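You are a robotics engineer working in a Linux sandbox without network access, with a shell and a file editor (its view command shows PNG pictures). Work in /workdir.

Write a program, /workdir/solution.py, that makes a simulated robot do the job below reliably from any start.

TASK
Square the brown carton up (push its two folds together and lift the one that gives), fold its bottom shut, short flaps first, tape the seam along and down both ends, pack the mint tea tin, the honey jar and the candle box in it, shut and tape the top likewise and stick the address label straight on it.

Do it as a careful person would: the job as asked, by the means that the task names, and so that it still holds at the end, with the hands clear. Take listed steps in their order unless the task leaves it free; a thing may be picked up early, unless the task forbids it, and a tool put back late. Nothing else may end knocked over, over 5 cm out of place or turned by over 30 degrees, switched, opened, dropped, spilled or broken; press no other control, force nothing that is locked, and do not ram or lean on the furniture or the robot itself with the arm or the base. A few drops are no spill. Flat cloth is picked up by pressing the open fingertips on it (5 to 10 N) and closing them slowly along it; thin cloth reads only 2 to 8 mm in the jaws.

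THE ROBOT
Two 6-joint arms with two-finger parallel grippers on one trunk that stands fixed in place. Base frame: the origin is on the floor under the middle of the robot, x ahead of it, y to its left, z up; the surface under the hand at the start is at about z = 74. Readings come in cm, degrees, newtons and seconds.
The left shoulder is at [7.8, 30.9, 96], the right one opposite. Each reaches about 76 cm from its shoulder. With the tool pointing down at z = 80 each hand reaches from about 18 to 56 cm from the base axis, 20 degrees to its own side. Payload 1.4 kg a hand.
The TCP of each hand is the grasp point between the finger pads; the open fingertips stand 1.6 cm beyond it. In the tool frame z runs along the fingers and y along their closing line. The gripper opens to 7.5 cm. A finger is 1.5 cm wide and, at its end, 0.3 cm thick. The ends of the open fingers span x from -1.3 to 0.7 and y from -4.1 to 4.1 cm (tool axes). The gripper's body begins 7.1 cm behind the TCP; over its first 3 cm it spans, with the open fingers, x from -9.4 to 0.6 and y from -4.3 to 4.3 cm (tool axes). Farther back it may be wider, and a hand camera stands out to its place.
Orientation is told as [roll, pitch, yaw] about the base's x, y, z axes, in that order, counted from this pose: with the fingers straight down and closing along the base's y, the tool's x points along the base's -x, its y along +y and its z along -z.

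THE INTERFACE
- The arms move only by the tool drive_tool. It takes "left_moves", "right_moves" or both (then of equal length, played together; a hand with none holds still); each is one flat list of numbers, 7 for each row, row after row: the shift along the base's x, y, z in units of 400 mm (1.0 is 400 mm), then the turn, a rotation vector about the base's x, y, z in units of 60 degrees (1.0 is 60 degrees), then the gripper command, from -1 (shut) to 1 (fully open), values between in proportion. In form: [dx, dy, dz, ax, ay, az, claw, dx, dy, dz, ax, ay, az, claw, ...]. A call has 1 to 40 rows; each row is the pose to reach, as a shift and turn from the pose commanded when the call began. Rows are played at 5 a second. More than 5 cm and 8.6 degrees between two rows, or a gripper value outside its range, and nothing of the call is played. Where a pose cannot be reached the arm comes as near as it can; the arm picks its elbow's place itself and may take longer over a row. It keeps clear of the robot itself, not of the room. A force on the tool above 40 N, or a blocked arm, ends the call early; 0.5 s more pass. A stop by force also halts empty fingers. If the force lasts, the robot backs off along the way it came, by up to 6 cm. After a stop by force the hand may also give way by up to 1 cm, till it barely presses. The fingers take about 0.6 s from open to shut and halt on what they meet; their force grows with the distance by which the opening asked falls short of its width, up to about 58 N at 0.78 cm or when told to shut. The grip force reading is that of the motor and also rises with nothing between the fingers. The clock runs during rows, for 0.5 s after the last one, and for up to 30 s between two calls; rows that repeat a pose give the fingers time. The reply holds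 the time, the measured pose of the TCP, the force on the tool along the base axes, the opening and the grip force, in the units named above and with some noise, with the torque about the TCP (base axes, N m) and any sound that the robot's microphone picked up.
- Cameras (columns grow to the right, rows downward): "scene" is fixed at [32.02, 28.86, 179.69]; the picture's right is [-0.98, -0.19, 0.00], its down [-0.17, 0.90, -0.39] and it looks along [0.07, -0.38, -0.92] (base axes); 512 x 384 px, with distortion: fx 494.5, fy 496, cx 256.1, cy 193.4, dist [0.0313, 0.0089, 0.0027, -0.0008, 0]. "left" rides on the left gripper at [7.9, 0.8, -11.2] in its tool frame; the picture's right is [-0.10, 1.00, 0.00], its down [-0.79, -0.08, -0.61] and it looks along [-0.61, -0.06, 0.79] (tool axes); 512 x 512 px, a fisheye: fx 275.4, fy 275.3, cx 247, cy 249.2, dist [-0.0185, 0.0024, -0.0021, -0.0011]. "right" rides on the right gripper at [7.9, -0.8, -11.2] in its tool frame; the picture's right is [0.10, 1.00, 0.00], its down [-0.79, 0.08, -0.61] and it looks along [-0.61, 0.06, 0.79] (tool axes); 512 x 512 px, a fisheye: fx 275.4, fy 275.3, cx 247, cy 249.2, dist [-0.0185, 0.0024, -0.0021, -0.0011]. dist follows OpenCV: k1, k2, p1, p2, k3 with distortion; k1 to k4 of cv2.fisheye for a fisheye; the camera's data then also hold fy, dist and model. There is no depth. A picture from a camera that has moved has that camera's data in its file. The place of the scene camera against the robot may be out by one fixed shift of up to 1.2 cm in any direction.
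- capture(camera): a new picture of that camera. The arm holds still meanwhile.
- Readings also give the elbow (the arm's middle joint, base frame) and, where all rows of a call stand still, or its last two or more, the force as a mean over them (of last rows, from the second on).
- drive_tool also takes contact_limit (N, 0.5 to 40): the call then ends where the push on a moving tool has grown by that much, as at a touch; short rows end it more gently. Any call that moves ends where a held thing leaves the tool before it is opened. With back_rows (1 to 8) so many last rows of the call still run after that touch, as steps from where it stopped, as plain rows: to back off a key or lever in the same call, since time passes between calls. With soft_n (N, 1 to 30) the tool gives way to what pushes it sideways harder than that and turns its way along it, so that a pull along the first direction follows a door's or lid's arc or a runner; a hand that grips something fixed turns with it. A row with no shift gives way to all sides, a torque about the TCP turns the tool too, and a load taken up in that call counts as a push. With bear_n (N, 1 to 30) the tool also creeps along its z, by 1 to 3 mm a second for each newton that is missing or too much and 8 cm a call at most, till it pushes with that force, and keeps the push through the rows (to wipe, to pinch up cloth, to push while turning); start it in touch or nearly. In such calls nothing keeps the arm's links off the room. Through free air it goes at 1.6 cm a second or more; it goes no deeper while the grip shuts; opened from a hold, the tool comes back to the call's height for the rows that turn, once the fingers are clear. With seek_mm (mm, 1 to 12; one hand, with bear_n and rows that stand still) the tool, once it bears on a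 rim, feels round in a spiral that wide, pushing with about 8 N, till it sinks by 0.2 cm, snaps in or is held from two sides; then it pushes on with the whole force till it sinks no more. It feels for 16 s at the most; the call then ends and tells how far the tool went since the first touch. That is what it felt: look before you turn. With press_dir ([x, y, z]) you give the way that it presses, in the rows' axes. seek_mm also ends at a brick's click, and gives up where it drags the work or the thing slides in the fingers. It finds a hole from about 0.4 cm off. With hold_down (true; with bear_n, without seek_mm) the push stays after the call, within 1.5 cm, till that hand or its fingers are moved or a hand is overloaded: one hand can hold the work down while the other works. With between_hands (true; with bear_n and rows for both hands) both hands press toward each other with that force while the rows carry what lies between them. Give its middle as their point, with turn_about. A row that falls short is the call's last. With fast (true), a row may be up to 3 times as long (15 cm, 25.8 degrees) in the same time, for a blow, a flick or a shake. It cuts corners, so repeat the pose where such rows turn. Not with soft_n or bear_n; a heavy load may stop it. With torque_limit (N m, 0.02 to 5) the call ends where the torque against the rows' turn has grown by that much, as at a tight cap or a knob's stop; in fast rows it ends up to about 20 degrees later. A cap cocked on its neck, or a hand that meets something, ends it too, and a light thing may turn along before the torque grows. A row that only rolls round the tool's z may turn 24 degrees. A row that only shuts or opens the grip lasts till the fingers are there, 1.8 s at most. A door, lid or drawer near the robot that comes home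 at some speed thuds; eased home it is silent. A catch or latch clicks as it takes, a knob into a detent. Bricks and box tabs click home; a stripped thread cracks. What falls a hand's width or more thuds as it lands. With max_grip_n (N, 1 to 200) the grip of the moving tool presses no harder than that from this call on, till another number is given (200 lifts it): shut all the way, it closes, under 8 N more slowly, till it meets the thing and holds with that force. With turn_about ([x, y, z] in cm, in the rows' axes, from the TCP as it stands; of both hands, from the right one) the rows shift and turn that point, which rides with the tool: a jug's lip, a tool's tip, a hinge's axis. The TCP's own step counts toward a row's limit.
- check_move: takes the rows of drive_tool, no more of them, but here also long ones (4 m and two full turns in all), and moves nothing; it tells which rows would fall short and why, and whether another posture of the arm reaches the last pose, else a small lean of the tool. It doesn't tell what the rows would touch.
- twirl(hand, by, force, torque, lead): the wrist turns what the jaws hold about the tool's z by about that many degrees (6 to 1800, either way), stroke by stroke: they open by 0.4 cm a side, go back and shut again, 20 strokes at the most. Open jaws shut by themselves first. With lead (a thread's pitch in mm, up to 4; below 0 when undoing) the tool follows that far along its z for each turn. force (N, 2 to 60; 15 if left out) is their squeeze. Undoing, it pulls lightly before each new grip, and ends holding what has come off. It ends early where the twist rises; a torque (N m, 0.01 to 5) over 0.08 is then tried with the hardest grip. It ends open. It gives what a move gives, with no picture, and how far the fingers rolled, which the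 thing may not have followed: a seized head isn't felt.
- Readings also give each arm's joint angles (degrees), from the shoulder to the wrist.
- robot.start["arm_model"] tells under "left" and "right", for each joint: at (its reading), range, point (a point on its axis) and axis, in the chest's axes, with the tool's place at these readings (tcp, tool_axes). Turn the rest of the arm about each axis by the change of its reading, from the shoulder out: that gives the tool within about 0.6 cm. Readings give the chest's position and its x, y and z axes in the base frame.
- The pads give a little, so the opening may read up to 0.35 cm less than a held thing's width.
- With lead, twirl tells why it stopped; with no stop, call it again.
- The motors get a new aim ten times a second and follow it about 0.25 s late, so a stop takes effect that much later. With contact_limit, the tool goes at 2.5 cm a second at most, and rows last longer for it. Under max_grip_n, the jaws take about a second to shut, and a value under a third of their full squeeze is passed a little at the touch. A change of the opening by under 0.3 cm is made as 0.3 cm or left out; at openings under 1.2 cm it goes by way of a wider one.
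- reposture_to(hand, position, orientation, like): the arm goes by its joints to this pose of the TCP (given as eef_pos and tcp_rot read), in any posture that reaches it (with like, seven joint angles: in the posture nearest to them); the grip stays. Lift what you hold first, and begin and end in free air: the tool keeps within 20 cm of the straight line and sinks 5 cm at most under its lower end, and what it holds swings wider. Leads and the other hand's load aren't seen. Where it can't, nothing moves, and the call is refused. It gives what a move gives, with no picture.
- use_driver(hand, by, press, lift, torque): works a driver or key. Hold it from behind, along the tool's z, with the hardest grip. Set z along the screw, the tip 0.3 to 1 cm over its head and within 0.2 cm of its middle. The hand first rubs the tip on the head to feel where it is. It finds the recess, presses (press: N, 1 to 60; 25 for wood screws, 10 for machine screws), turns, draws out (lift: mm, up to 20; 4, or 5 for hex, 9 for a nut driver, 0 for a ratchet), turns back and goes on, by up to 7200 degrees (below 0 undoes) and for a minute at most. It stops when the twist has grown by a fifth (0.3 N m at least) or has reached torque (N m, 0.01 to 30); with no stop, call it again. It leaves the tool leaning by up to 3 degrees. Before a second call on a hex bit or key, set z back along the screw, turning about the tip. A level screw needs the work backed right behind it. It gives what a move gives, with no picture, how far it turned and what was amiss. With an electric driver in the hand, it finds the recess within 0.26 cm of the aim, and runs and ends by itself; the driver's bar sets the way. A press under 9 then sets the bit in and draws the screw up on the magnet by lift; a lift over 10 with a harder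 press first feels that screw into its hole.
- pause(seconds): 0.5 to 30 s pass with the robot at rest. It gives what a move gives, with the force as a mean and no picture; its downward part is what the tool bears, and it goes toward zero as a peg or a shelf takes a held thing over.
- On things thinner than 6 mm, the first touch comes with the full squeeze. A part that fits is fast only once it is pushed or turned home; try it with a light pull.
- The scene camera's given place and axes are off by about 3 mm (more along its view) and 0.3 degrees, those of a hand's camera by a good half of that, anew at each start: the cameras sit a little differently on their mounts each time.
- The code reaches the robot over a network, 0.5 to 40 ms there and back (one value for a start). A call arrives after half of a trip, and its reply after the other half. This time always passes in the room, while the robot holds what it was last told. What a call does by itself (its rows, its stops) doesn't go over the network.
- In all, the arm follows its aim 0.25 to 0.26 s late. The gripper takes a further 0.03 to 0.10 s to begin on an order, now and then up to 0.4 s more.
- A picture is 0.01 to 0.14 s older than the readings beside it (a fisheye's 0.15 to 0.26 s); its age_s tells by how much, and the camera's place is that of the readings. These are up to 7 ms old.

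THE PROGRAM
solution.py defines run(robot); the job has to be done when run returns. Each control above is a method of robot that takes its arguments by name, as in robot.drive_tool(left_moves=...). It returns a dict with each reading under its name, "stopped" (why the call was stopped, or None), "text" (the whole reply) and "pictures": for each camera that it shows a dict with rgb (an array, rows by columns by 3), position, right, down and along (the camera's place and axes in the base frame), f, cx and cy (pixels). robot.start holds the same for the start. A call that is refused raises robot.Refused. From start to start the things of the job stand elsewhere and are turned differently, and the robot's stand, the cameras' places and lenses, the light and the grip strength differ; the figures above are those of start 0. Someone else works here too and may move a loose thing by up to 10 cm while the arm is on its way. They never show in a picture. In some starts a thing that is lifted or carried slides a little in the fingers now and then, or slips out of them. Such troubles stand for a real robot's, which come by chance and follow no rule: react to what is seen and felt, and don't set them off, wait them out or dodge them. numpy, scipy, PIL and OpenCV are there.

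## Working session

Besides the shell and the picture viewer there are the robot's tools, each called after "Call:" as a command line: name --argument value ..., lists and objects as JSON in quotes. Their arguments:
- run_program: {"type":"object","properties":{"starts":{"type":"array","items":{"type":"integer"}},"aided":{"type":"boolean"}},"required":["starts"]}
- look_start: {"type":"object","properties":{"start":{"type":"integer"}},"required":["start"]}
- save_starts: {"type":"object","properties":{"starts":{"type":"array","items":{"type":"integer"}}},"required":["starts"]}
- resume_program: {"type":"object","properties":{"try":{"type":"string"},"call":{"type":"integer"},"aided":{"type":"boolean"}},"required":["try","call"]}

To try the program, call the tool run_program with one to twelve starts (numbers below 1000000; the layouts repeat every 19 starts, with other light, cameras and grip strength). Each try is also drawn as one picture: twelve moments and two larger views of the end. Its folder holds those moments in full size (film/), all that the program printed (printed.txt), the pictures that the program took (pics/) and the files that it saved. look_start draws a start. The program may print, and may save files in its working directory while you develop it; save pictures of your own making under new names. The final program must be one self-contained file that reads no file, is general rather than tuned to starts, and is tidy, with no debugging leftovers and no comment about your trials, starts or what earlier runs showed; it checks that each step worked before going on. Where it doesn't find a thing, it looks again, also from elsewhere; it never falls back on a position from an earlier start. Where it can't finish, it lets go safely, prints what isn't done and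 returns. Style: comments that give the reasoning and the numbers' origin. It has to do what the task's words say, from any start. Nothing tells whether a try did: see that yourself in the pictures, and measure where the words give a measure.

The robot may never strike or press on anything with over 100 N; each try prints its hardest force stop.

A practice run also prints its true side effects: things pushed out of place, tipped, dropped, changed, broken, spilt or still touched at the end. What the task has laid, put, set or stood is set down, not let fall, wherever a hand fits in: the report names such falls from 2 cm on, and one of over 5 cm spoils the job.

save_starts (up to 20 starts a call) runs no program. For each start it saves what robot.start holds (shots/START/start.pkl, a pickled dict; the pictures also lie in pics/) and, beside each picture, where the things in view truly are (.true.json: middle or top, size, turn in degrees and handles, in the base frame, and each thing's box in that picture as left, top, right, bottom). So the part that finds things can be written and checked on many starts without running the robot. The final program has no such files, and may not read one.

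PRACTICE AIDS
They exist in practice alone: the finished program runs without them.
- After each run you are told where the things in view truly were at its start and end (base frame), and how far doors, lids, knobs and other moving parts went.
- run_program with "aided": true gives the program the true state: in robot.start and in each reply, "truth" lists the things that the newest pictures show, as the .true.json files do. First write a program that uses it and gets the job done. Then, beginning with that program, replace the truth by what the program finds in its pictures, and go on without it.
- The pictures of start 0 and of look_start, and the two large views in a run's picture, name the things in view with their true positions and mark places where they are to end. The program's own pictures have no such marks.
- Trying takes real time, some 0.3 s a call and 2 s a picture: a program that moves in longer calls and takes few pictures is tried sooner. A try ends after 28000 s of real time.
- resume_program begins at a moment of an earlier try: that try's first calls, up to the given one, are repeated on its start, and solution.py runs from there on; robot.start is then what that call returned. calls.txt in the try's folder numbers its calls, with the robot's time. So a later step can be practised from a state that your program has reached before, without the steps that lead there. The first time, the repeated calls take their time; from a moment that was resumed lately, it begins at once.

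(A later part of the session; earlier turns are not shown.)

```bash
cd /workdir && cat p/c_plan.py
```

```text
# ---------------------------------------------------------------- clearance and paths

# The robot's own platform, mast and head, measured in its pictures, and the table.
PLATFORM = box((0, 0, 84), (31.6, 90, 8.4))
BODY = [PLATFORM, box((-4.6, 0, 115), (7, 7, 60)), box((-3, 0, 146), (20, 26, 16))]
ARM_BASES = [box((6, y, 93.5), (10, 10, 11)) for y in (-30, 30)]
TABLE_TOP = box((60, 0, TABLE - 5), (90, 200, 10))
EYE = vec(7.9, 0.8, -11.2)             # the left hand's camera in its tool frame; the right one's is mirrored

# Tool rotations to choose from: every 10 degrees of lean, and every 15 degrees about the fingers.
ROTATIONS = np.array([rz(way) @ ry(-lean) @ rz(roll - way) @ DOWN for lean in range(0, 100, 10)
                      for way in np.arange(0, 360, 360 / max(1, round(30 * sin(lean)))) for roll in range(0, 360, 15)])


def hand_balls(side, gap):
    """Balls (x, y, z, radius) that outline the hand in the tool frame.

    A finger is a wedge: from its end it thickens by 21 degrees on the outside and widens by 55 degrees toward -x.
    """
    rows, half = [], gap / 2
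    for back in (0, 1, 2, 3.2, 4.5, 5.9):
        thick, wide = 0.3 + 0.39 * back, 1.1 + 1.45 * back
        rows += [(x, y, 1.6 - back, 0) for x in np.linspace(0.3, 0.3 - wide, 2 + int(back / 2)) for y in (-half - thick, half + thick)]
        r, cores = (0.9 * thick, [0]) if gap < 1 else (thick / 2, [-half - thick / 2, half + thick / 2])
        rows += [(x, y, 1.6 - back, r) for x in np.linspace(0.3 - r, 0.3 - wide + 1.8 * r, 3) for y in cores if back]
    rails = ((-5.3, max(3.6, half + 1.9)), (-7.5, 3.5))
    rows += [(x, y, z, 0.8) for x in np.linspace(-8.7, -0.3, 5) for z, wide in rails for y in np.linspace(-wide, wide, 5)]
    rows += [(-4.4, 0, z, 3.0) for z in (-10, -12.5, -15, -17.5)]
    rows += [(8.6, 0.8 * side, -12.1, 1.9), (5.2, 0.5 * side, -12, 1.1), (2, 0.3 * side, -11.6, 1.1)]
    return np.array(rows)


def forearm_start(joints, axes):
    """The forearm is cranked: it starts beside the elbow."""
    d = joints[3] - joints[2]
    return joints[3] - (d * cos(ELBOW_BEND) + np.cross(axes[1], d) * sin(ELBOW_BEND)) * cos(ELBOW_BEND)


def wrist_motor(joints, axes):
    """The fifth joint's motor stands out along its axis."""
    return joints[4] + 6.5 * unit(np.cross(joints[4] - joints[3], axes[1]))


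def arm_balls(side, q, hand):
    """Centres, for each row of q, and radii of the hand's balls and of 13 more along the arm, the upper arm's last."""
    p, R, joints, axes = chain(side, q)
    crank = forearm_start(joints, axes)
    links = [wrist_motor(joints, axes), joints[4], joints[3]]
    links += [joints[3] + (crank - joints[3]) * t for t in (0.17, 0.34, 0.5, 0.67, 0.84)]
    links += [joints[2] + (joints[1] - joints[2]) * t for t in (0.2, 0.4, 0.6)] + [joints[2], crank]
    centres = np.concatenate([p[:, None] + hand[:, :3] @ R.transpose(0, 2, 1), np.stack(links, 1)], 1)
    return centres, np.r_[hand[:, 3], 3.6, 3.8, 4.6, 4.8, [4.2] * 7, 6, 6]


def link_boxes(side, q, gap, shift=0):
    p, R, joints, axes = chain(side, q)
    crank, motor = forearm_start(joints, axes), wrist_motor(joints, axes)
    hand = (((-1.5, 0, 0.1), (4, gap + 2, 3)), ((-3.5, 0, -3), (8, gap + 5, 3)), ((-4.5, 0, -6.4), (10, max(9, gap + 5.7), 4)),
            ((-4.4, 0, -14), (6, 6, 10)), ((6, 0.8 * side, -12), (8, 3.5, 3.5)))
    boxes = [box(p + R @ vec(*centre), size, R) for centre, size in hand]
    boxes += [bar(joints[3], joints[4], 6.5, axes[1]), bar(joints[4], motor, 6.4, axes[1]), bar(crank, joints[3], 8, axes[1]),
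              bar(joints[1], joints[2], 7.5, axes[1]), box((joints[2] + crank) / 2, (10, 10, 15), frame(crank - joints[2], axes[1]))]
    return [(centre + shift, axes, half) for centre, axes, half in boxes]


@dataclass
class Space:
    """What an arm has to keep clear of."""
    things: list
    work: list = ()        # what the fingertips are to touch: the nearer to them, the less room is asked for
    guarded: list = ()     # the other arm as the robot believes it to stand, which its own guard goes by

    def plus(self, things=(), work=()):
        return Space([*self.things, *things], [*self.work, *work], self.guarded)

    def beside(self, arm, q=None, gap=None):
        """The same with this arm standing in it."""
        q, gap = arm.aim if q is None else q, arm.grip if gap is None else gap
        p, R = arm.pose_at(q)
        held = [box(p + R @ ball[:3], [1.8 * ball[3]] * 3, R) for ball in arm.held]
        return Space([*self.things, *link_boxes(arm.side, arm.true(q), gap, arm.shift), *held], self.work,
                     [*self.guarded, *link_boxes(arm.side, q, gap)])


def clearance(arm, q, gap, space):
    """The least distance between the arm and the things in space, for each row of q."""
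    q, bare = np.atleast_2d(q), hand_balls(arm.side, gap)
    hand = np.vstack([bare, arm.held])
    centres, radii = arm_balls(arm.side, arm.true(q), hand)
    centres += arm.shift
    room = box_distance(centres, space.things) - radii
    if len(space.work):
        far = np.r_[norm(np.c_[hand[:, 0], abs(hand[:, 1]) - gap / 2, hand[:, 2]] - TIP), [30] * 13]
        near = box_distance(centres, space.work) - radii + 0.3 * (far < 3)
        room = np.minimum(room, np.where(far < 1.5, 9, near * np.maximum(1, 10 / np.maximum(far, 1))))
    centres, radii = arm_balls(arm.side, q, bare)
    # check_move shows that the guard steps in at up to 1.5 cm from the other arm and 0.7 cm from the body.
    guard = (box_distance(centres, space.guarded) - radii).min(1) - 1.5
    body = (box_distance(centres[:, :-5], BODY + ARM_BASES) - radii[:-5]).min(1) - 0.7
    return np.minimum(room.min(1), np.minimum(guard, body))


def strain(margin, room=2.0):
    """Cost of a posture: nothing with 12 degrees to the joints' limits and 2 cm of room."""
    return np.where(margin < 1, 999 - 5 * margin, np.maximum(2 - margin / 6, 0) ** 2 + 9 * np.maximum(2 - room, 0) ** 2)


def posture_cost(arm, p, R, gap, space, wish=0, room=2.0, keep=300):
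    """The cost of each pose, on top of wish. Clearance is dear, so all but the most promising are ruled out."""
    q, margin = arm.solve(p, R)
    cost = strain(margin) + wish
    best = np.argsort(cost)[:keep]
    total = cost + 999
    total[best] = cost[best] + 9 * np.maximum(room - clearance(arm, q[best], gap, space), 0) ** 2
    if len(q) == 1: print('      m %.0f c %.1f' % (margin[0], clearance(arm, q, gap, space)[0]), end='')  # DEV
    return total


def thread(arm, stages, gap=0, stiff=1.0, keep=400):
    """Picks one pose of each stage (positions, rotations, costs, space) so that all fit and the joints move little.

    Returns the poses and their total cost.
    """
    layers = []
    for positions, rotations, costs, space in stages:
        positions = np.broadcast_to(positions, (len(rotations), 3))
        q, margin = arm.solve(positions, rotations)
        costs = costs + 0 * margin
        ok = np.flatnonzero(margin >= 1)
        if not len(ok):
            raise Trouble(f'the {arm.name} arm cannot reach {positions[0].round()}')
        # Clearance is dear, so it is reckoned for a random share of the candidates when there are very many.
        ok = ok[np.argsort(strain(margin[ok]) + costs[ok] + RANDOM.uniform(0, 2, len(ok)))[:4 * keep]]
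        cost = strain(margin[ok], clearance(arm, q[ok], gap, space)) + costs[ok]
        best = np.argsort(cost)[:keep]
        ok, cost, back = ok[best], cost[best], None
        if layers:
            q0, cost0 = layers[-1][2:4]
            ways = cost0 + stiff * (dot(q[ok], q[ok])[:, None] + dot(q0, q0) - 2 * q[ok] @ q0.T) / 900
            back, cost = ways.argmin(1), cost + ways.min(1)
        layers.append((positions[ok], rotations[ok], q[ok], cost, back))
    k = layers[-1][3].argmin()
    total, poses = layers[-1][3][k], []
    for positions, rotations, _, _, back in layers[::-1]:
        poses.append((positions[k], rotations[k]))
        k = None if back is None else back[k]
    return poses[::-1], total


def blend(keys, rotations):
    """A function that interpolates the rotations given at these values of its argument."""
    if len(keys) == 1:
        return lambda key: rotations[0]
    order = np.argsort(keys)
    slerp = Slerp(vec(*keys)[order], Rotation.from_matrix(np.array(rotations)[order]))
    return lambda key: slerp(np.clip(key, min(keys), max(keys))).as_matrix()


def plan_tips(rig, paths, keys, space_at, choices=None, gap=0, stiff=3.0):
    """Chooses how the hands stand while their fingertips follow {arm: function of a key}.

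    choices: {arm: function of a key that gives the rotations to choose from}. Returns {arm: function from a key to a pose}.
    """
    chosen = {}
    for arm in list(paths) * len(paths):      # two hands take turns, each making way for the other
        other, stages = rig.other(arm), []
        for i, key in enumerate(keys):
            point, space = paths[arm](key), space_at(arm, key)
            if other in chosen:
                space = space.beside(other, other.solve(*chosen[other][i])[0], gap)
            elif other in paths:
                way = unit(unit((paths[other](key) - point) * (1, 1, 0)) + 0.7 * other.side * Y)
                space = space.plus([box((paths[other](key) + point) / 2 + 19 * way, (40, 60, 60), frame(Z, way))])
            else:
                space = space.beside(other)
            rotations = choices[arm](key) if choices else ROTATIONS
            stages.append((point - rotations @ TIP, rotations, 0, space))
        chosen[arm], cost = thread(arm, stages, gap, stiff)
        print('  tips', arm.name, 'cost %.0f' % cost, [np.round(R[:, 2], 2).tolist() for _, R in (chosen[arm][0], chosen[arm][-1])])  # DEV

    def poses(arm):
        rotation = blend(keys, [R for _, R in chosen[arm]])
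        return lambda key: tip_at(paths[arm](key), rotation(key))

    return {arm: poses(arm) for arm in paths}


def backed(pose, by):
    """The pose drawn back along the fingers."""
    return pose[0] - pose[1][..., 2] * by, pose[1]


def raised(pose, by):
    return pose[0] + Z * by, pose[1]


def joint_line(side, q0, q1, step, turn):
    """Postures on the straight line in joint space, no farther apart than this at the tool."""
    p, R = forward(side, q0 + np.linspace(0, 1, 9)[:, None] * (q1 - q0))
    longest = max(norm(np.diff(p, axis=0)).max() / step, norm(rotvec(R[1:] @ R[:-1].transpose(0, 2, 1))).max() / turn)
    count = max(1, math.ceil(8 * longest))
    return q0 + np.arange(1, count + 1)[:, None] / count * (q1 - q0)


def find_path(arm, q0, q1, gap, space, upright, room):
    """Postures to pass on the way to q1, found by growing a tree of free lines from each end until they meet.

    upright: a direction in the tool frame that is to stay within 40 degrees of up.
    """
    ends = np.array([q0, q1])
    end_room, end_places = clearance(arm, ends, gap, space), forward(arm.side, ends)[0]
    if end_room[1] < -1:
        raise Trouble(f'there is no room for the {arm.name} arm')

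    def advance(a, b):
        """The postures on the line from a to b as far as it is free, and whether that is all of it."""
        q = joint_line(arm.side, a, b, 1.5, 4)
        # Where an end lies close to something, the room asked for grows with the distance from that end.
        needed = np.minimum((end_room - 0.25 + 0.15 * norm(forward(arm.side, q)[0][:, None] - end_places)).min(1), room)
        level = np.full(len(q), True) if upright is None else (arm.pose_at(q)[1] @ upright)[:, 2] > cos(40)
        for i in range(0, len(q), 12):
            free = level[i:i + 12] & (clearance(arm, q[i:i + 12], gap, space) >= needed[i:i + 12])
            if not free.all():
                return q[:i + free.argmin()], False
        return q, True

    def grow(tree, q):
        """A tree is a list of paths from its end. Extends the path that comes nearest to q."""
        path = min(tree, key=lambda path: norm((path[-1] - q) * (2, 2, 2, 1, 1, 0.5)))
        line, there = advance(path[-1], q)
        if there or len(line) > 1:
            tree.append(path + [line[-1 if there else -2]])
        return there

    trees = [[q0]], [[q1]]
    met = grow(trees[0], q1)
    trees[1].append([q1, q1])
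    for i in range(1200):
        if met:
            break
        own, other = trees[i % 2], trees[1 - i % 2]
        p, R = arm.pose_at(own[RANDOM.integers(len(own))][-1])
        spread = RANDOM.uniform(0.5, 4)
        via, margin = arm.solve(p + spread * (RANDOM.normal(0, 2, 3) + Z * RANDOM.uniform(0, 4) - R[:, 2] * RANDOM.uniform(0, 3)),
                                turned(RANDOM.normal(0, 7 * spread, 3)) @ R)
        count = len(own)
        if margin > 2 and abs(via[4] - 90) < 80:
            grow(own, via)
        met = len(own) > count and grow(other, own[-1][-1])
    if not met:
        raise Trouble(f'no free way for the {arm.name} arm')
    rest, path = trees[0][-1][1:] + trees[1][-1][-2::-1], [q0]
    while rest:
        k = next((k for k in range(len(rest) - 1, 0, -1) if advance(path[-1], rest[k])[1]), 0)
        path, rest = path + [rest[k]], rest[k + 1:]
    return path[1:]


def travel(rig, arm, pose, space, gap=None, upright=None, hold=1):
    """Takes an arm through free air to a pose."""
    q, margin = arm.solve(*pose)
    if margin < -1:
        raise Trouble(f'the {arm.name} arm cannot reach {pose[0].round()}')
    arm.grip, arm.trim = arm.grip if gap is None else gap, np.zeros(6)
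    for room in (2, 3.5, 5):
        path = find_path(arm, arm.aim, q, max(arm.grip, arm.gap), space.beside(rig.other(arm)), upright, room)
        postures = np.vstack([joint_line(arm.side, a, b, 3.5, 7) for a, b in zip([arm.aim] + path, path)] + [q] * hold)
        try:
            return rig.play({arm: [(posture, NO_FORCE) for posture in postures]})
        except Unreachable:
            if room == 5:
                raise


def back_off(rig, arm, space, far=6):
    """Frees a hand that may be touching something, by the short straight move that gains the most room."""
    space = space.beside(rig.other(arm))
    if clearance(arm, arm.q, arm.grip, space) < 3:
        p, R = arm.pose
        ways = unit(RANDOM.normal(0, 0.7, (120, 3)) - R[:, 2] + Z / 2)
        postures = [np.clip(arm.solve(p + ways * far * share, np.tile(R, (120, 1, 1)))[0], Q_MIN + 3, Q_MAX - 3) for share in (0.15, 0.4, 0.7, 1)]
        best = np.argmax(sum(clearance(arm, q, arm.grip, space) - 99 * (arm.margin(q) < -9) for q in postures) - 4 * ways @ R[:, 2])
        rig.play({arm: [(arm.q, NO_FORCE)] + [(q[best], NO_FORCE) for q in postures]})


def bring(rig, poses, space, gap, hold=1):
    """Takes each arm in {arm: pose} there. If the second still stands in the way of the first, it goes aside."""
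    first, *others = poses
    for other in others:
        if clearance(first, first.solve(*poses[first])[0], gap, Space([]).beside(other)) < 4:
            park(rig, other, space)
    for arm, pose in poses.items():
        travel(rig, arm, pose, space, gap, hold=hold)


def park(rig, arm, space):
    """Takes an arm out to its own side, high over the table and out of the other's way."""
    travel(rig, arm, arm.pose_at(vec(-35, -10, 98, 72, 90, 0)), space, gap=0)
```

```bash
cd /workdir && cat p/i_square.py
```

```text
# ---------------------------------------------------------------- squaring the carton up

def part_way(carton, change, share):
    """The carton when this share of a change to its fields is made."""
    return replace(carton, **{name: getattr(carton, name) * (1 - share) + to * share for name, to in change.items()})


def flat_place(bench):
    """Where the flat carton leaves room for a leaning hand at each fold, and far enough out to be taken by a flap."""
    flat = bench.carton
    outline = rectangle(0, 0, 0, LENGTH + WIDTH, HEIGHT + 2 * FLAP, 4)[:, 0]
    hands = grid([-26.5, -23, 21], [-6, -2, 2, 6], [5])
    wish = (np.clip(flat.x, 39, 43), np.clip(flat.y, -26, -20), np.clip(flat.yaw, -90, -78))
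    gun = bench.things.pop(GUN.name)
    place = bench.best_place(flat, wish, (2, 4, 6), np.vstack([balls(outline, 1.5), balls(hands, 3.5)]))
    bench.note(gun)
    return place


def fold_points(carton, skew):
    """Fingertip points: at the lower left crease, and beside the upper right one when the walls stand at this angle.

    The flat carton gives at 15 to 25 N if the right finger bears on the upper board of its fold. On the lower one it locks.
    """
    R = rz(carton.yaw)
    crease = vec(carton.x, carton.y, TABLE) + R @ X * (LENGTH - WIDTH * cos(carton.skew)) / 2
    height = WIDTH * sin(skew) - np.interp(skew, (FLAT, 30), (0.4, 1.7))
    return crease + R @ vec(-LENGTH - 0.25, 0, 0.1), crease + R @ vec(0.45 + WIDTH * cos(skew), 0, height)


def open_carton(bench):
    """Slides the carton into the open between the fingers, pushes its folds together and lifts the right one."""
    enough = 45 - 3 * bench.failures
    if bench.carton.skew > enough or not bench.carton.lying:
        return
    rig, left, right = bench.rig, bench.left, bench.right
    place, force = flat_place(bench), min(27 + 2 * bench.failures, 31)
    # The stages, at keys 0 to 2: as it lies, at its new place, and open as far as the left finger lets it.
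    start = bench.carton.skew if bench.carton.skew > 10 else FLAT
    skews = (start, start, 102)

    def state(key):
        return part_way(bench.carton, dict(x=place.x, y=place.y, yaw=place.yaw), min(key, 1))

    def rotations(most, *leans):
        """The fingers' flat side toward the fold, with a lean from leans[key] across it, and at most this one along it."""
        def choose(key):
            along, out, flip = grid(np.linspace(-1, 1, 13) * (most if key == 1 else 30), leans[key], (0, 180)).T
            return rz(state(key).yaw) @ rx(along) @ ry(out) @ rz(90 + flip) @ DOWN
        return choose

    # The left finger leans out of the rising wall's way. The right one stands upright: its wedge then meets the upper board.
    choices = {left: rotations(10, (-4, -10, -16, -22, -28), (-30,), (-39,)), right: rotations(30, (-4, 1), (1,), (6,))}
    paths = {arm: lambda key, i=i: fold_points(state(key), np.interp(key, range(3), skews))[i] for i, arm in ((1, right), (0, left))}
    things = Space(BODY + boxes_of(bench.others('carton')), [TABLE_TOP])
    poses, level = {}, {left: 0, right: 0}

    def pose(arm, key, out=0.0, up=0.0, squeeze=0.0):
        p, R = poses[arm](key)
        inward = rz(state(key).yaw) @ X * arm.side
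        # The left finger is kept on the table, or it rides up over the thin fold.
        return p - inward * out + Z * (up + level[arm]), R, inward * squeeze + (inward * 2 - Z * (2 + squeeze / 10)) * (arm is left and up == 0)

    def hover(_):
        poses.update(plan_tips(rig, paths, range(3), lambda arm, key: things, choices, stiff=6))
        return {arm: pose(arm, 0, out=1, up=6)[:2] for arm in paths}

    def go(keys, squeezes, **options):
        rig.follow({arm: [pose(arm, key, squeeze=push) for key, push in np.broadcast(keys, squeezes)] for arm in paths}, **options)

    def swing(*angles):
        """The squeeze that holds the carton open falls as it opens, as in a toggle. Returns how much closer the fingers have come than planned."""
        angles = np.concatenate([np.linspace(a, b, 2 + int(abs(b - a) / 3)) for a, b in zip(angles, angles[1:])])
        keys = np.interp(angles, skews[1:], (1, 2))
        go(keys, np.interp(angles, (10, 14, 22, 30, 45, 60, 72), (force, force - 3, 17, 11, 6, 3.5, 2)) if start == FLAT else 3)
        return slack()

    def slack():
        print('  slack', '%.1f' % ((left.lag - right.lag) @ rz(place.yaw) @ X))  # DEV
        return (left.lag - right.lag) @ rz(place.yaw) @ X

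    bench.approach('carton', hover, gap=0)
    rig.follow({arm: [pose(arm, 0, out=1, up=1.5), pose(arm, 0, out=1, up=0.2), pose(arm, 0, out=1)] for arm in paths})
    if start == FLAT:
        # The fold is only 0.8 cm thick, so the right finger feels for the table. After a failure it stays lower.
        rig.move(right, (*pose(right, 0, out=1, up=-0.5)[:2], -3 * Z), hold=3)
        level[right] = np.clip(right.lag[2], -0.7, 0.7) - 0.3 * (bench.failures % 2)
        print('  level %.1f' % right.lag[2])  # DEV
    for keys in ((0, 0, 0), np.linspace(0, 1, 9)):
        go(keys, 5 if start == FLAT else 2, step=0.6)
        if slack() > 3:
            raise Trouble("a finger slipped off the carton's fold")
    opened = replace(bench.note(place), skew=50).slid(WIDTH / 2 * (cos(50) - cos(start)))
    bench.doubts = [opened]
    if start == FLAT:
        # The right fold is raised a little, so that it is free to give while the squeeze grows.
        go(np.interp((FLAT, FLAT, 5, 7.5, 10), skews[1:], (1, 2)), (8, 11, 14, 14, 14))
        for push in np.linspace(17, force, 5):
            go(np.interp([10], skews[1:], (1, 2)), push, hold=2)
    # Where the carton has only tilted up, flat as it was, the fingers stay too far apart.
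    if swing(max(start, 10), max(start, 45)) < -1.2:
        go(np.linspace(1.4, 1, 12), 6)
        rig.follow({arm: [pose(arm, 1, out=2, up=1)] for arm in paths})
        raise Trouble('the carton does not open')
    swing(45, skews[2])
    rig.robot.pause(seconds=8)
    # The right finger may have slid over the upper fold, so it stays high until it is past it.
    high, last = np.interp((62, 44), skews[1:], (1, 2))
    go(np.linspace(2, high, 9), 0)
    rig.follow({left: [pose(left, last), pose(left, last, out=1.5, up=1.5)], right: [pose(right, high, out=5, up=0.5), pose(right, last, out=1.5)]})
    park(rig, left, bench.space('carton').plus(opened.boxes()))
    # Right before the shoulder its flap is hard to reach, so it is pushed into the room that the left hand has left.
    room = [box_distance(opened.slid(-far).edges()[0], things.things).min() for far in range(25)]
    far = next(far for far in range(25) if opened.slid(-far).y > -21 or room[far] < min(3.5, room[0] - 0.5) or far == 24)
    bench.doubts = [opened.slid(-far)]
    rig.move(right, pose(right, last, out=-far), pose(right, last, out=3 - far))
    if bench.settle_doubt(skew=14).skew < enough:
        raise Trouble('the carton does not stay open')


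def pinch(carton, name, x, bend=0, back=0):
    """A pose with a flap between the jaws, or that far back from there, the hand bent against the flap by this angle.

    x: offset along the hinge, the hand's turn in the flap's plane, a half turn about the fingers, and the grip's depth.
    """
    hinge, out, _ = carton.flap(name, getattr(carton, name))
    _, up, fold = carton.flap(name, getattr(carton, name) + bend)
    along = np.cross(fold, up)
    R = np.stack([along, fold, up], -1) @ ry(x[..., 1]) @ rz(180 * (x[..., 2] > 0)) @ DOWN
    return hinge + along * x[..., :1] + out * (FLAP - x[..., 3:4]) + unit(out + 2 * up) * back, R


def cramp(x):
    """The cost of a pinch in which the flap's edge comes near the gripper's body, 7.1 cm behind the pads, or the camera."""
    R = ry(x[:, 1]) @ rz(180 * (x[:, 2] > 0)) @ DOWN
    points = point_of(x[:, 0], 0, -x[:, 3]) + np.array([R @ vec(-9.4, 0, -7.1), R @ vec(-4.5, 0, -7.1), R @ vec(8.6, 0, -12.1)])
    room = box_distance(points, [box((0, 0, -FLAP), (LENGTH, LENGTH, 2 * FLAP))]).T - (0, 0, 2)
    return 30 * np.maximum(1.2 - room.min(1), 0) ** 2


def take_flaps(rig, poses):
    """Shuts the jaws of each arm on a flap. poses(back): {arm: pose}."""
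    rig.follow({arm: [poses(6)[arm], pose] for arm, pose in poses(0).items()})
    if max(norm(arm.lag) for arm in poses(0)) > 1.8:
        raise Trouble("a finger met the edge of the carton's flap")
    for arm in poses(0):
        arm.grip = 0
    rig.follow({arm: [pose] for arm, pose in poses(0).items()}, hold=6, max_grip_n=30)
    if min(arm.gap for arm in poses(0)) < 0.15:
        raise Trouble("the fingers missed the carton's flap")


class FlapGrips:
    """Each hand holds one of two opposite flaps. Their moves are told as changes to the carton's fields."""

    def __init__(self, bench, names, farthest, last):
        """Takes the flaps. farthest: the largest change that the hands will have to make. last: where they will let go."""
        self.bench, self.rig, self.last, self.plans = bench, bench.rig, last, {}
        self.names = dict(zip(self.rig.arms, names if names == SHORT else names[::-1]))
        carton = bench.approach('carton', lambda carton: self.plan(carton, replace(carton, **farthest)), gap=4.5, skew=4)
        take_flaps(self.rig, lambda back: self.poses(carton, back))

    def pose(self, arm, carton, x, back):
        """x[4]: how far the hand leans outward at least, which keeps the two apart while the carton is still narrow."""
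        name = self.names[arm]
        return pinch(carton, name, x, np.clip(-x[..., 4] - getattr(carton, name), -20, 0), back)

    def poses(self, carton, back=0):
        return {arm: self.pose(arm, carton, x, back) for arm, x in self.plans.items()}

    def plan(self, carton, farthest):
        self.plans.clear()
        for arm in self.rig.arms * 2:
            other, reach = self.rig.other(arm), 7 if self.names[arm] in LONG else 4

            def cost(x):
                total = norm(x[:, [0, 1, 4]] / (3, 20, 8)) ** 2 + 3 * (3.5 - x[:, 3]) + cramp(x)
                for now, back in ((carton, 0), (carton, 6), (farthest, 0), (replace(carton, **self.last), 6)):
                    loose = [now.boxes()[4 + (SHORT + LONG).index(name)] for name in SHORT + LONG if name not in self.names.values()]
                    space = self.bench.space('carton').plus(work=loose)
                    if other in self.plans:
                        space = space.beside(other, other.solve(*self.pose(other, now, self.plans[other], back))[0], 4.5)
                    total = posture_cost(arm, *self.pose(arm, now, x, back), 4.5, space, total, 1.5, 200)
                return total

            self.plans[arm], least = search(cost, (-reach, -55, -1, 2.2, 0), (reach, 55, 1, 3.5, 20), 800, 3)
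            cost(self.plans[arm][None]); print('  hand pair', arm.name, self.plans[arm], '%.0f' % least)  # DEV
        return self.poses(carton, 6)

    def go(self, change, **options):
        """The flaps swing round their hinges, so the way is taken in steps of a few degrees."""
        carton = self.bench.carton
        count = 1 + int(max(abs(to - getattr(carton, name)) for name, to in change.items()) / 6)
        way = [self.poses(part_way(carton, change, share)) for share in np.arange(1, count + 1) / count]
        self.rig.follow({arm: [poses[arm] for poses in way] for arm in self.plans}, **options)
        self.bench.note(replace(carton, **change))

    def let_go(self):
        """Waits until the creases have set, and eases the flaps back to where they will stay."""
        self.rig.robot.pause(seconds=7)
        for arm in self.rig.arms:
            arm.trim = np.zeros(6)
        self.go(self.last)
        for arm in self.rig.arms:
            arm.grip = 3.5
        self.go(self.last, hold=3)
        self.rig.follow({arm: [pose] for arm, pose in self.poses(self.bench.carton, 6).items()}, step=1.5)


def shear(bench, held):
    """Each hand takes a long flap of the standing carton, and they move past each other till the walls meet at this angle.

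    The flaps are bent outward meanwhile, which clears the way for the short ones.
    """
    grips = FlapGrips(bench, LONG, dict(skew=held, near=-55, far=-55), dict(skew=90, near=-20, far=-20))
    grips.go(dict(near=-20, far=-20))
    grips.go(dict(skew=held), hold=6, steer=bench.rig.arms)
    grips.go(dict(near=-55, far=-55), hold=3)
    grips.go(dict(near=-5, far=-5))
    grips.let_go()
    return bench.look(bench.carton, *bench.rig.arms, aim=True, skew=14)


def set_square(bench):
    """Card springs back by a third, so the creases have to be held at about 140 degrees to stay square."""
    held = 142
    for _ in range(4):
        if abs(bench.carton.skew - 90) < 4:
            return
        before = bench.carton.skew
        skew = shear(bench, held if before < 90 else 65).skew
        held = min(held + (90 - skew) / 0.62, 155)
    raise Trouble('the carton does not stay square')


# ---------------------------------------------------------------- moving it and turning it over

def stands_at(carton, place, slack=2.5):
    """slack: in cm, and in two degrees."""
    return not carton.lying and max(norm((carton.x - place.x, carton.y - place.y)), abs(carton.yaw - place.yaw) / 2) < slack


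def slide(bench, place, slack=2.5):
    """Slides the standing carton to this place, between two fingertips on its end walls."""
    rig, aim, poses, making_up = bench.rig, dict(x=place.x, y=place.y, yaw=place.yaw), {}, {}

    def state(share):
        return part_way(bench.carton, aim, share)

    def inward(arm, share):
        return state(share).wall(arm.name)[2]

    def pose(arm, share, off=0.0, hold=0.0):
        p, R = poses[arm](share)
        return p - inward(arm, share) * off, R, (7 * inward(arm, share) + making_up[arm]) * hold

    def hover(_):
        paths = {arm: lambda share, arm=arm: state(share).at() - inward(arm, share) * (LENGTH / 2 + 0.6) for arm in rig.arms}
        choices = {arm: lambda share, arm=arm: ROTATIONS[ROTATIONS[:, :, 2] @ inward(arm, share) > 0.3] for arm in rig.arms}
        poses.update(plan_tips(rig, paths, (0, 1), lambda _, share: bench.space('carton').plus(work=state(share).boxes()), choices, stiff=8))
        making_up.update(dict.fromkeys(rig.arms, NO_FORCE))
        return {arm: pose(arm, 0, off=2)[:2] for arm in rig.arms}

    for tries_left in (2, 1, 0):
        if stands_at(bench.carton, place, slack if tries_left else slack + 1.2):
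            return
        if not tries_left:
            raise Trouble('the carton has not come to its place')
        # From beside its ends the cameras see whether the carton has been moved, but not exactly how it is turned.
        known = bench.carton
        if stands_at(bench.approach('carton', hover, gap=0), known, 1.5):
            bench.note(known)
        for arm in rig.arms:
            rig.settle(arm)
        rig.follow({arm: [pose(arm, 0, hold=hold) for hold in np.linspace(0, 1, 6)] for arm in rig.arms})
        for share in *np.linspace(0, 1, 3 + int(max(norm(pose(arm, 1)[0] - pose(arm, 0)[0]) for arm in rig.arms) / 2))[1:], 1, 1:
            rig.follow({arm: [pose(arm, share, hold=1)] for arm in rig.arms}, step=0.7)
            # The table's friction holds the soft arms back. Along the carton, only the lag that they share is due to it.
            u, v, _ = state(share).R.T
            for arm in rig.arms:
                making_up[arm] = making_up[arm] - u * ((rig.left.lag + rig.right.lag) @ u / 2) - v * (arm.lag @ v)
                if norm(arm.lag) > 4:
                    raise Trouble("a finger slipped off the carton's wall")
        rig.follow({arm: [pose(arm, 1, hold=hold) for hold in np.linspace(1, 0, 6)] + [pose(arm, 1, off=2)] for arm in rig.arms})
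        found = bench.look(bench.note(state(1)), *rig.arms, aim=True)
        # The carton settles a little askew between the fingers, and will do the same again.
        aim = {name: to + np.clip(getattr(place, name) - getattr(found, name), -4, 4) * 0.8 for name, to in aim.items()}


def best_hand(arms, cost, low, high, what):
    """The arm and the parameters with the least cost(arm, rows of parameters)."""
    plans = {arm: search(lambda x: cost(arm, x), low, high, 700, 4) for arm in arms}
    arm = min(plans, key=lambda arm: plans[arm][1])
    cost(arm, plans[arm][0][None]); print('  hand', what, arm.name, plans[arm][0], *['%.0f' % plan[1] for plan in plans.values()])  # DEV
    if plans[arm][1] > 150:
        raise Trouble(f'no hand can {what}')
    return arm, plans[arm][0]


def carry(bench, place, arms):
    """Takes the carton by its far long flap, the upper one as it lies, and stands it at this place with that end up.

    The hand keeps its hold; returns a function that lets go.
    """
    rig, plan = bench.rig, []

    def state(carton, x, share):
        """x[4] and x[5]: the flap's bend as the carton lies and as it stands, which spares the wrist its extremes."""
        bent = replace(carton, far=-x[..., 4]) if carton.lying else carton
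        return part_way(bent, dict(x=place.x, y=place.y, yaw=place.yaw, lying=0, far=x[..., 5] if carton.lying else carton.far), share)

    def pose(carton, x, share, back=0):
        if share:
            return pinch(state(carton, x, share), 'far', x, 0, back)
        return pinch(carton, 'far', x, state(carton, x, 0).far - carton.far, back)

    def hover(carton):
        def cost(arm, x):
            space = bench.space('carton').beside(rig.other(arm))
            # Held beside its centre of mass, the carton would turn in the jaws.
            total = norm((x[:, [0, 1, 4, 5]] - (WIDTH / 2 * cos(carton.skew), 0, 0, 0)) / (2, 25, 14, 6)) ** 2 + 2 * (3.5 - x[:, 3]) + cramp(x)
            for share, up, back in (0, 0, 0), (0, 0, 6), (1, 0, 0), (1, 0, 6), (0.25, 4, 0), (0.5, 4, 0), (0.75, 4, 0), (1, 4, 0):
                p, R = pose(carton, x, share, back)
                work = () if up else state(carton, x[0], share).boxes()[:7]
                total = posture_cost(arm, p + up * carton.lying * Z, R, 4, space.plus(work=work), total, 1.5)
            return total

        plan[:] = arm, x = best_hand(arms, cost, (-6, -50, -1, 2.4, 5, 0), (7, 50, 1, 3.5, 48, 15), 'take the carton by its flap')
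        return {arm: pose(carton, x, 0, 6)}

    def let_go():
        rig.jaws(arm, 3)
        rig.move(arm, pose(carton, x, 1, 6), step=1.5)

    for arm in rig.arms:
        park(rig, arm, bench.space())
    carton = bench.approach('carton', hover, gap=6)
    arm, x = plan
    take_flaps(rig, lambda back: {arm: pose(carton, x, 0, back)})
    bench.doubts = [carton] if carton.lying else []
    bench.note(replace(state(carton, x, 1), far=0 if carton.lying else carton.far))
    way = [pose(carton, x, share) for share in np.linspace(0.01, 1, 10)]
    rig.move(arm, *[(p + Z * min(4, 2 + i) * carton.lying, R) for i, (p, R) in enumerate(way)], step=1.5)
    rig.settle(arm)
    rig.move(arm, way[-1], step=0.6, hold=2)
    return let_go


def stand_up(bench, place, slack=2.5):
    if not stands_at(bench.carton, place, slack):
        carry(bench, place, bench.rig.arms)()
        if bench.look(bench.carton, *bench.rig.arms, aim=True, skew=8).lying:
            raise Trouble('the carton does not stand')


def tip_over(bench):
    """Tips the carton off its open flaps and onto its far wall, by pressing on its taped bottom near that edge.

    At 30 degrees or a little more the flaps slip back on the table, so it lies down almost in place.
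    """
    rig, arm, plan = bench.rig, bench.right, []

    def press(carton, x, angle, slip=0):
        """x: the hand's outward lean at the start and 11 cm farther out, its lean along the edge and a half turn.

        slip: how far the flaps have come back. The hand's narrow side faces the rising bottom.
        """
        lever = rx(-angle) @ vec(0, -2, HEIGHT + FLAP + 0.1)
        lean = x[..., 0] + (x[..., 1] - x[..., 0]) * (lever[1] + 2 - slip) / 11
        R = carton.R @ rx(lean) @ rz(180 * (x[..., 3] > 0)) @ ry(x[..., 2]) @ DOWN
        return *tip_at(carton.at(*lever + (0, WIDTH / 2 + 0.2 - slip, -HEIGHT / 2 - FLAP)), R), -5 * carton.R @ unit(lever)

    def hover(carton):
        def cost(_, x):
            space, total = bench.space('carton').beside(bench.left), norm(x[:, :3] / (15, 8, 15)) ** 2
            for angle, slip, up in (42, 0, 0), (0, 0, 0), (0, 0, 3), (52, 8, 0), (52, 8, 6):
                pose = raised(press(carton, x, angle, slip), up)
                total = posture_cost(arm, *pose, 0, space.plus(work=() if angle else carton.boxes()), total, 1.5, keep=100)
            return total

        plan[:] = best_hand([arm], cost, (-10, -10, -30, -1), (30, 45, 10, 1), 'tip the carton over')[1:]
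        return {arm: raised(press(carton, *plan, 0), 3)}

    park(rig, bench.left, bench.space())
    carton = bench.approach('carton', hover, gap=0)
    rig.move(arm, raised(press(carton, *plan, 0), 2))
    rig.settle(arm)
    # Once it lies, the open end counts as the upper one.
    bench.doubts = [Carton(*carton.at(0, 8, 0)[:2], carton.yaw, under=90, lying=1)]
    rig.move(arm, press(carton, *plan, 0)[:2], *[press(carton, *plan, angle) for angle in (0, 0, 0, *range(18))])
    borne = arm.lag[2]
    for angle in range(18, 43, 3):
        rig.move(arm, press(carton, *plan, angle))
        print('  tip', angle, fmt(arm.lag @ carton.R))  # DEV
        if arm.lag[2] < borne - 1.5:
            break
    rig.move(arm, press(carton, *plan, 52, 8)[:2], raised(press(carton, *plan, 52, 8), 6), step=0.6)
    if not bench.settle_doubt(skew=6).lying:
        raise Trouble('the carton does not tip over')
```

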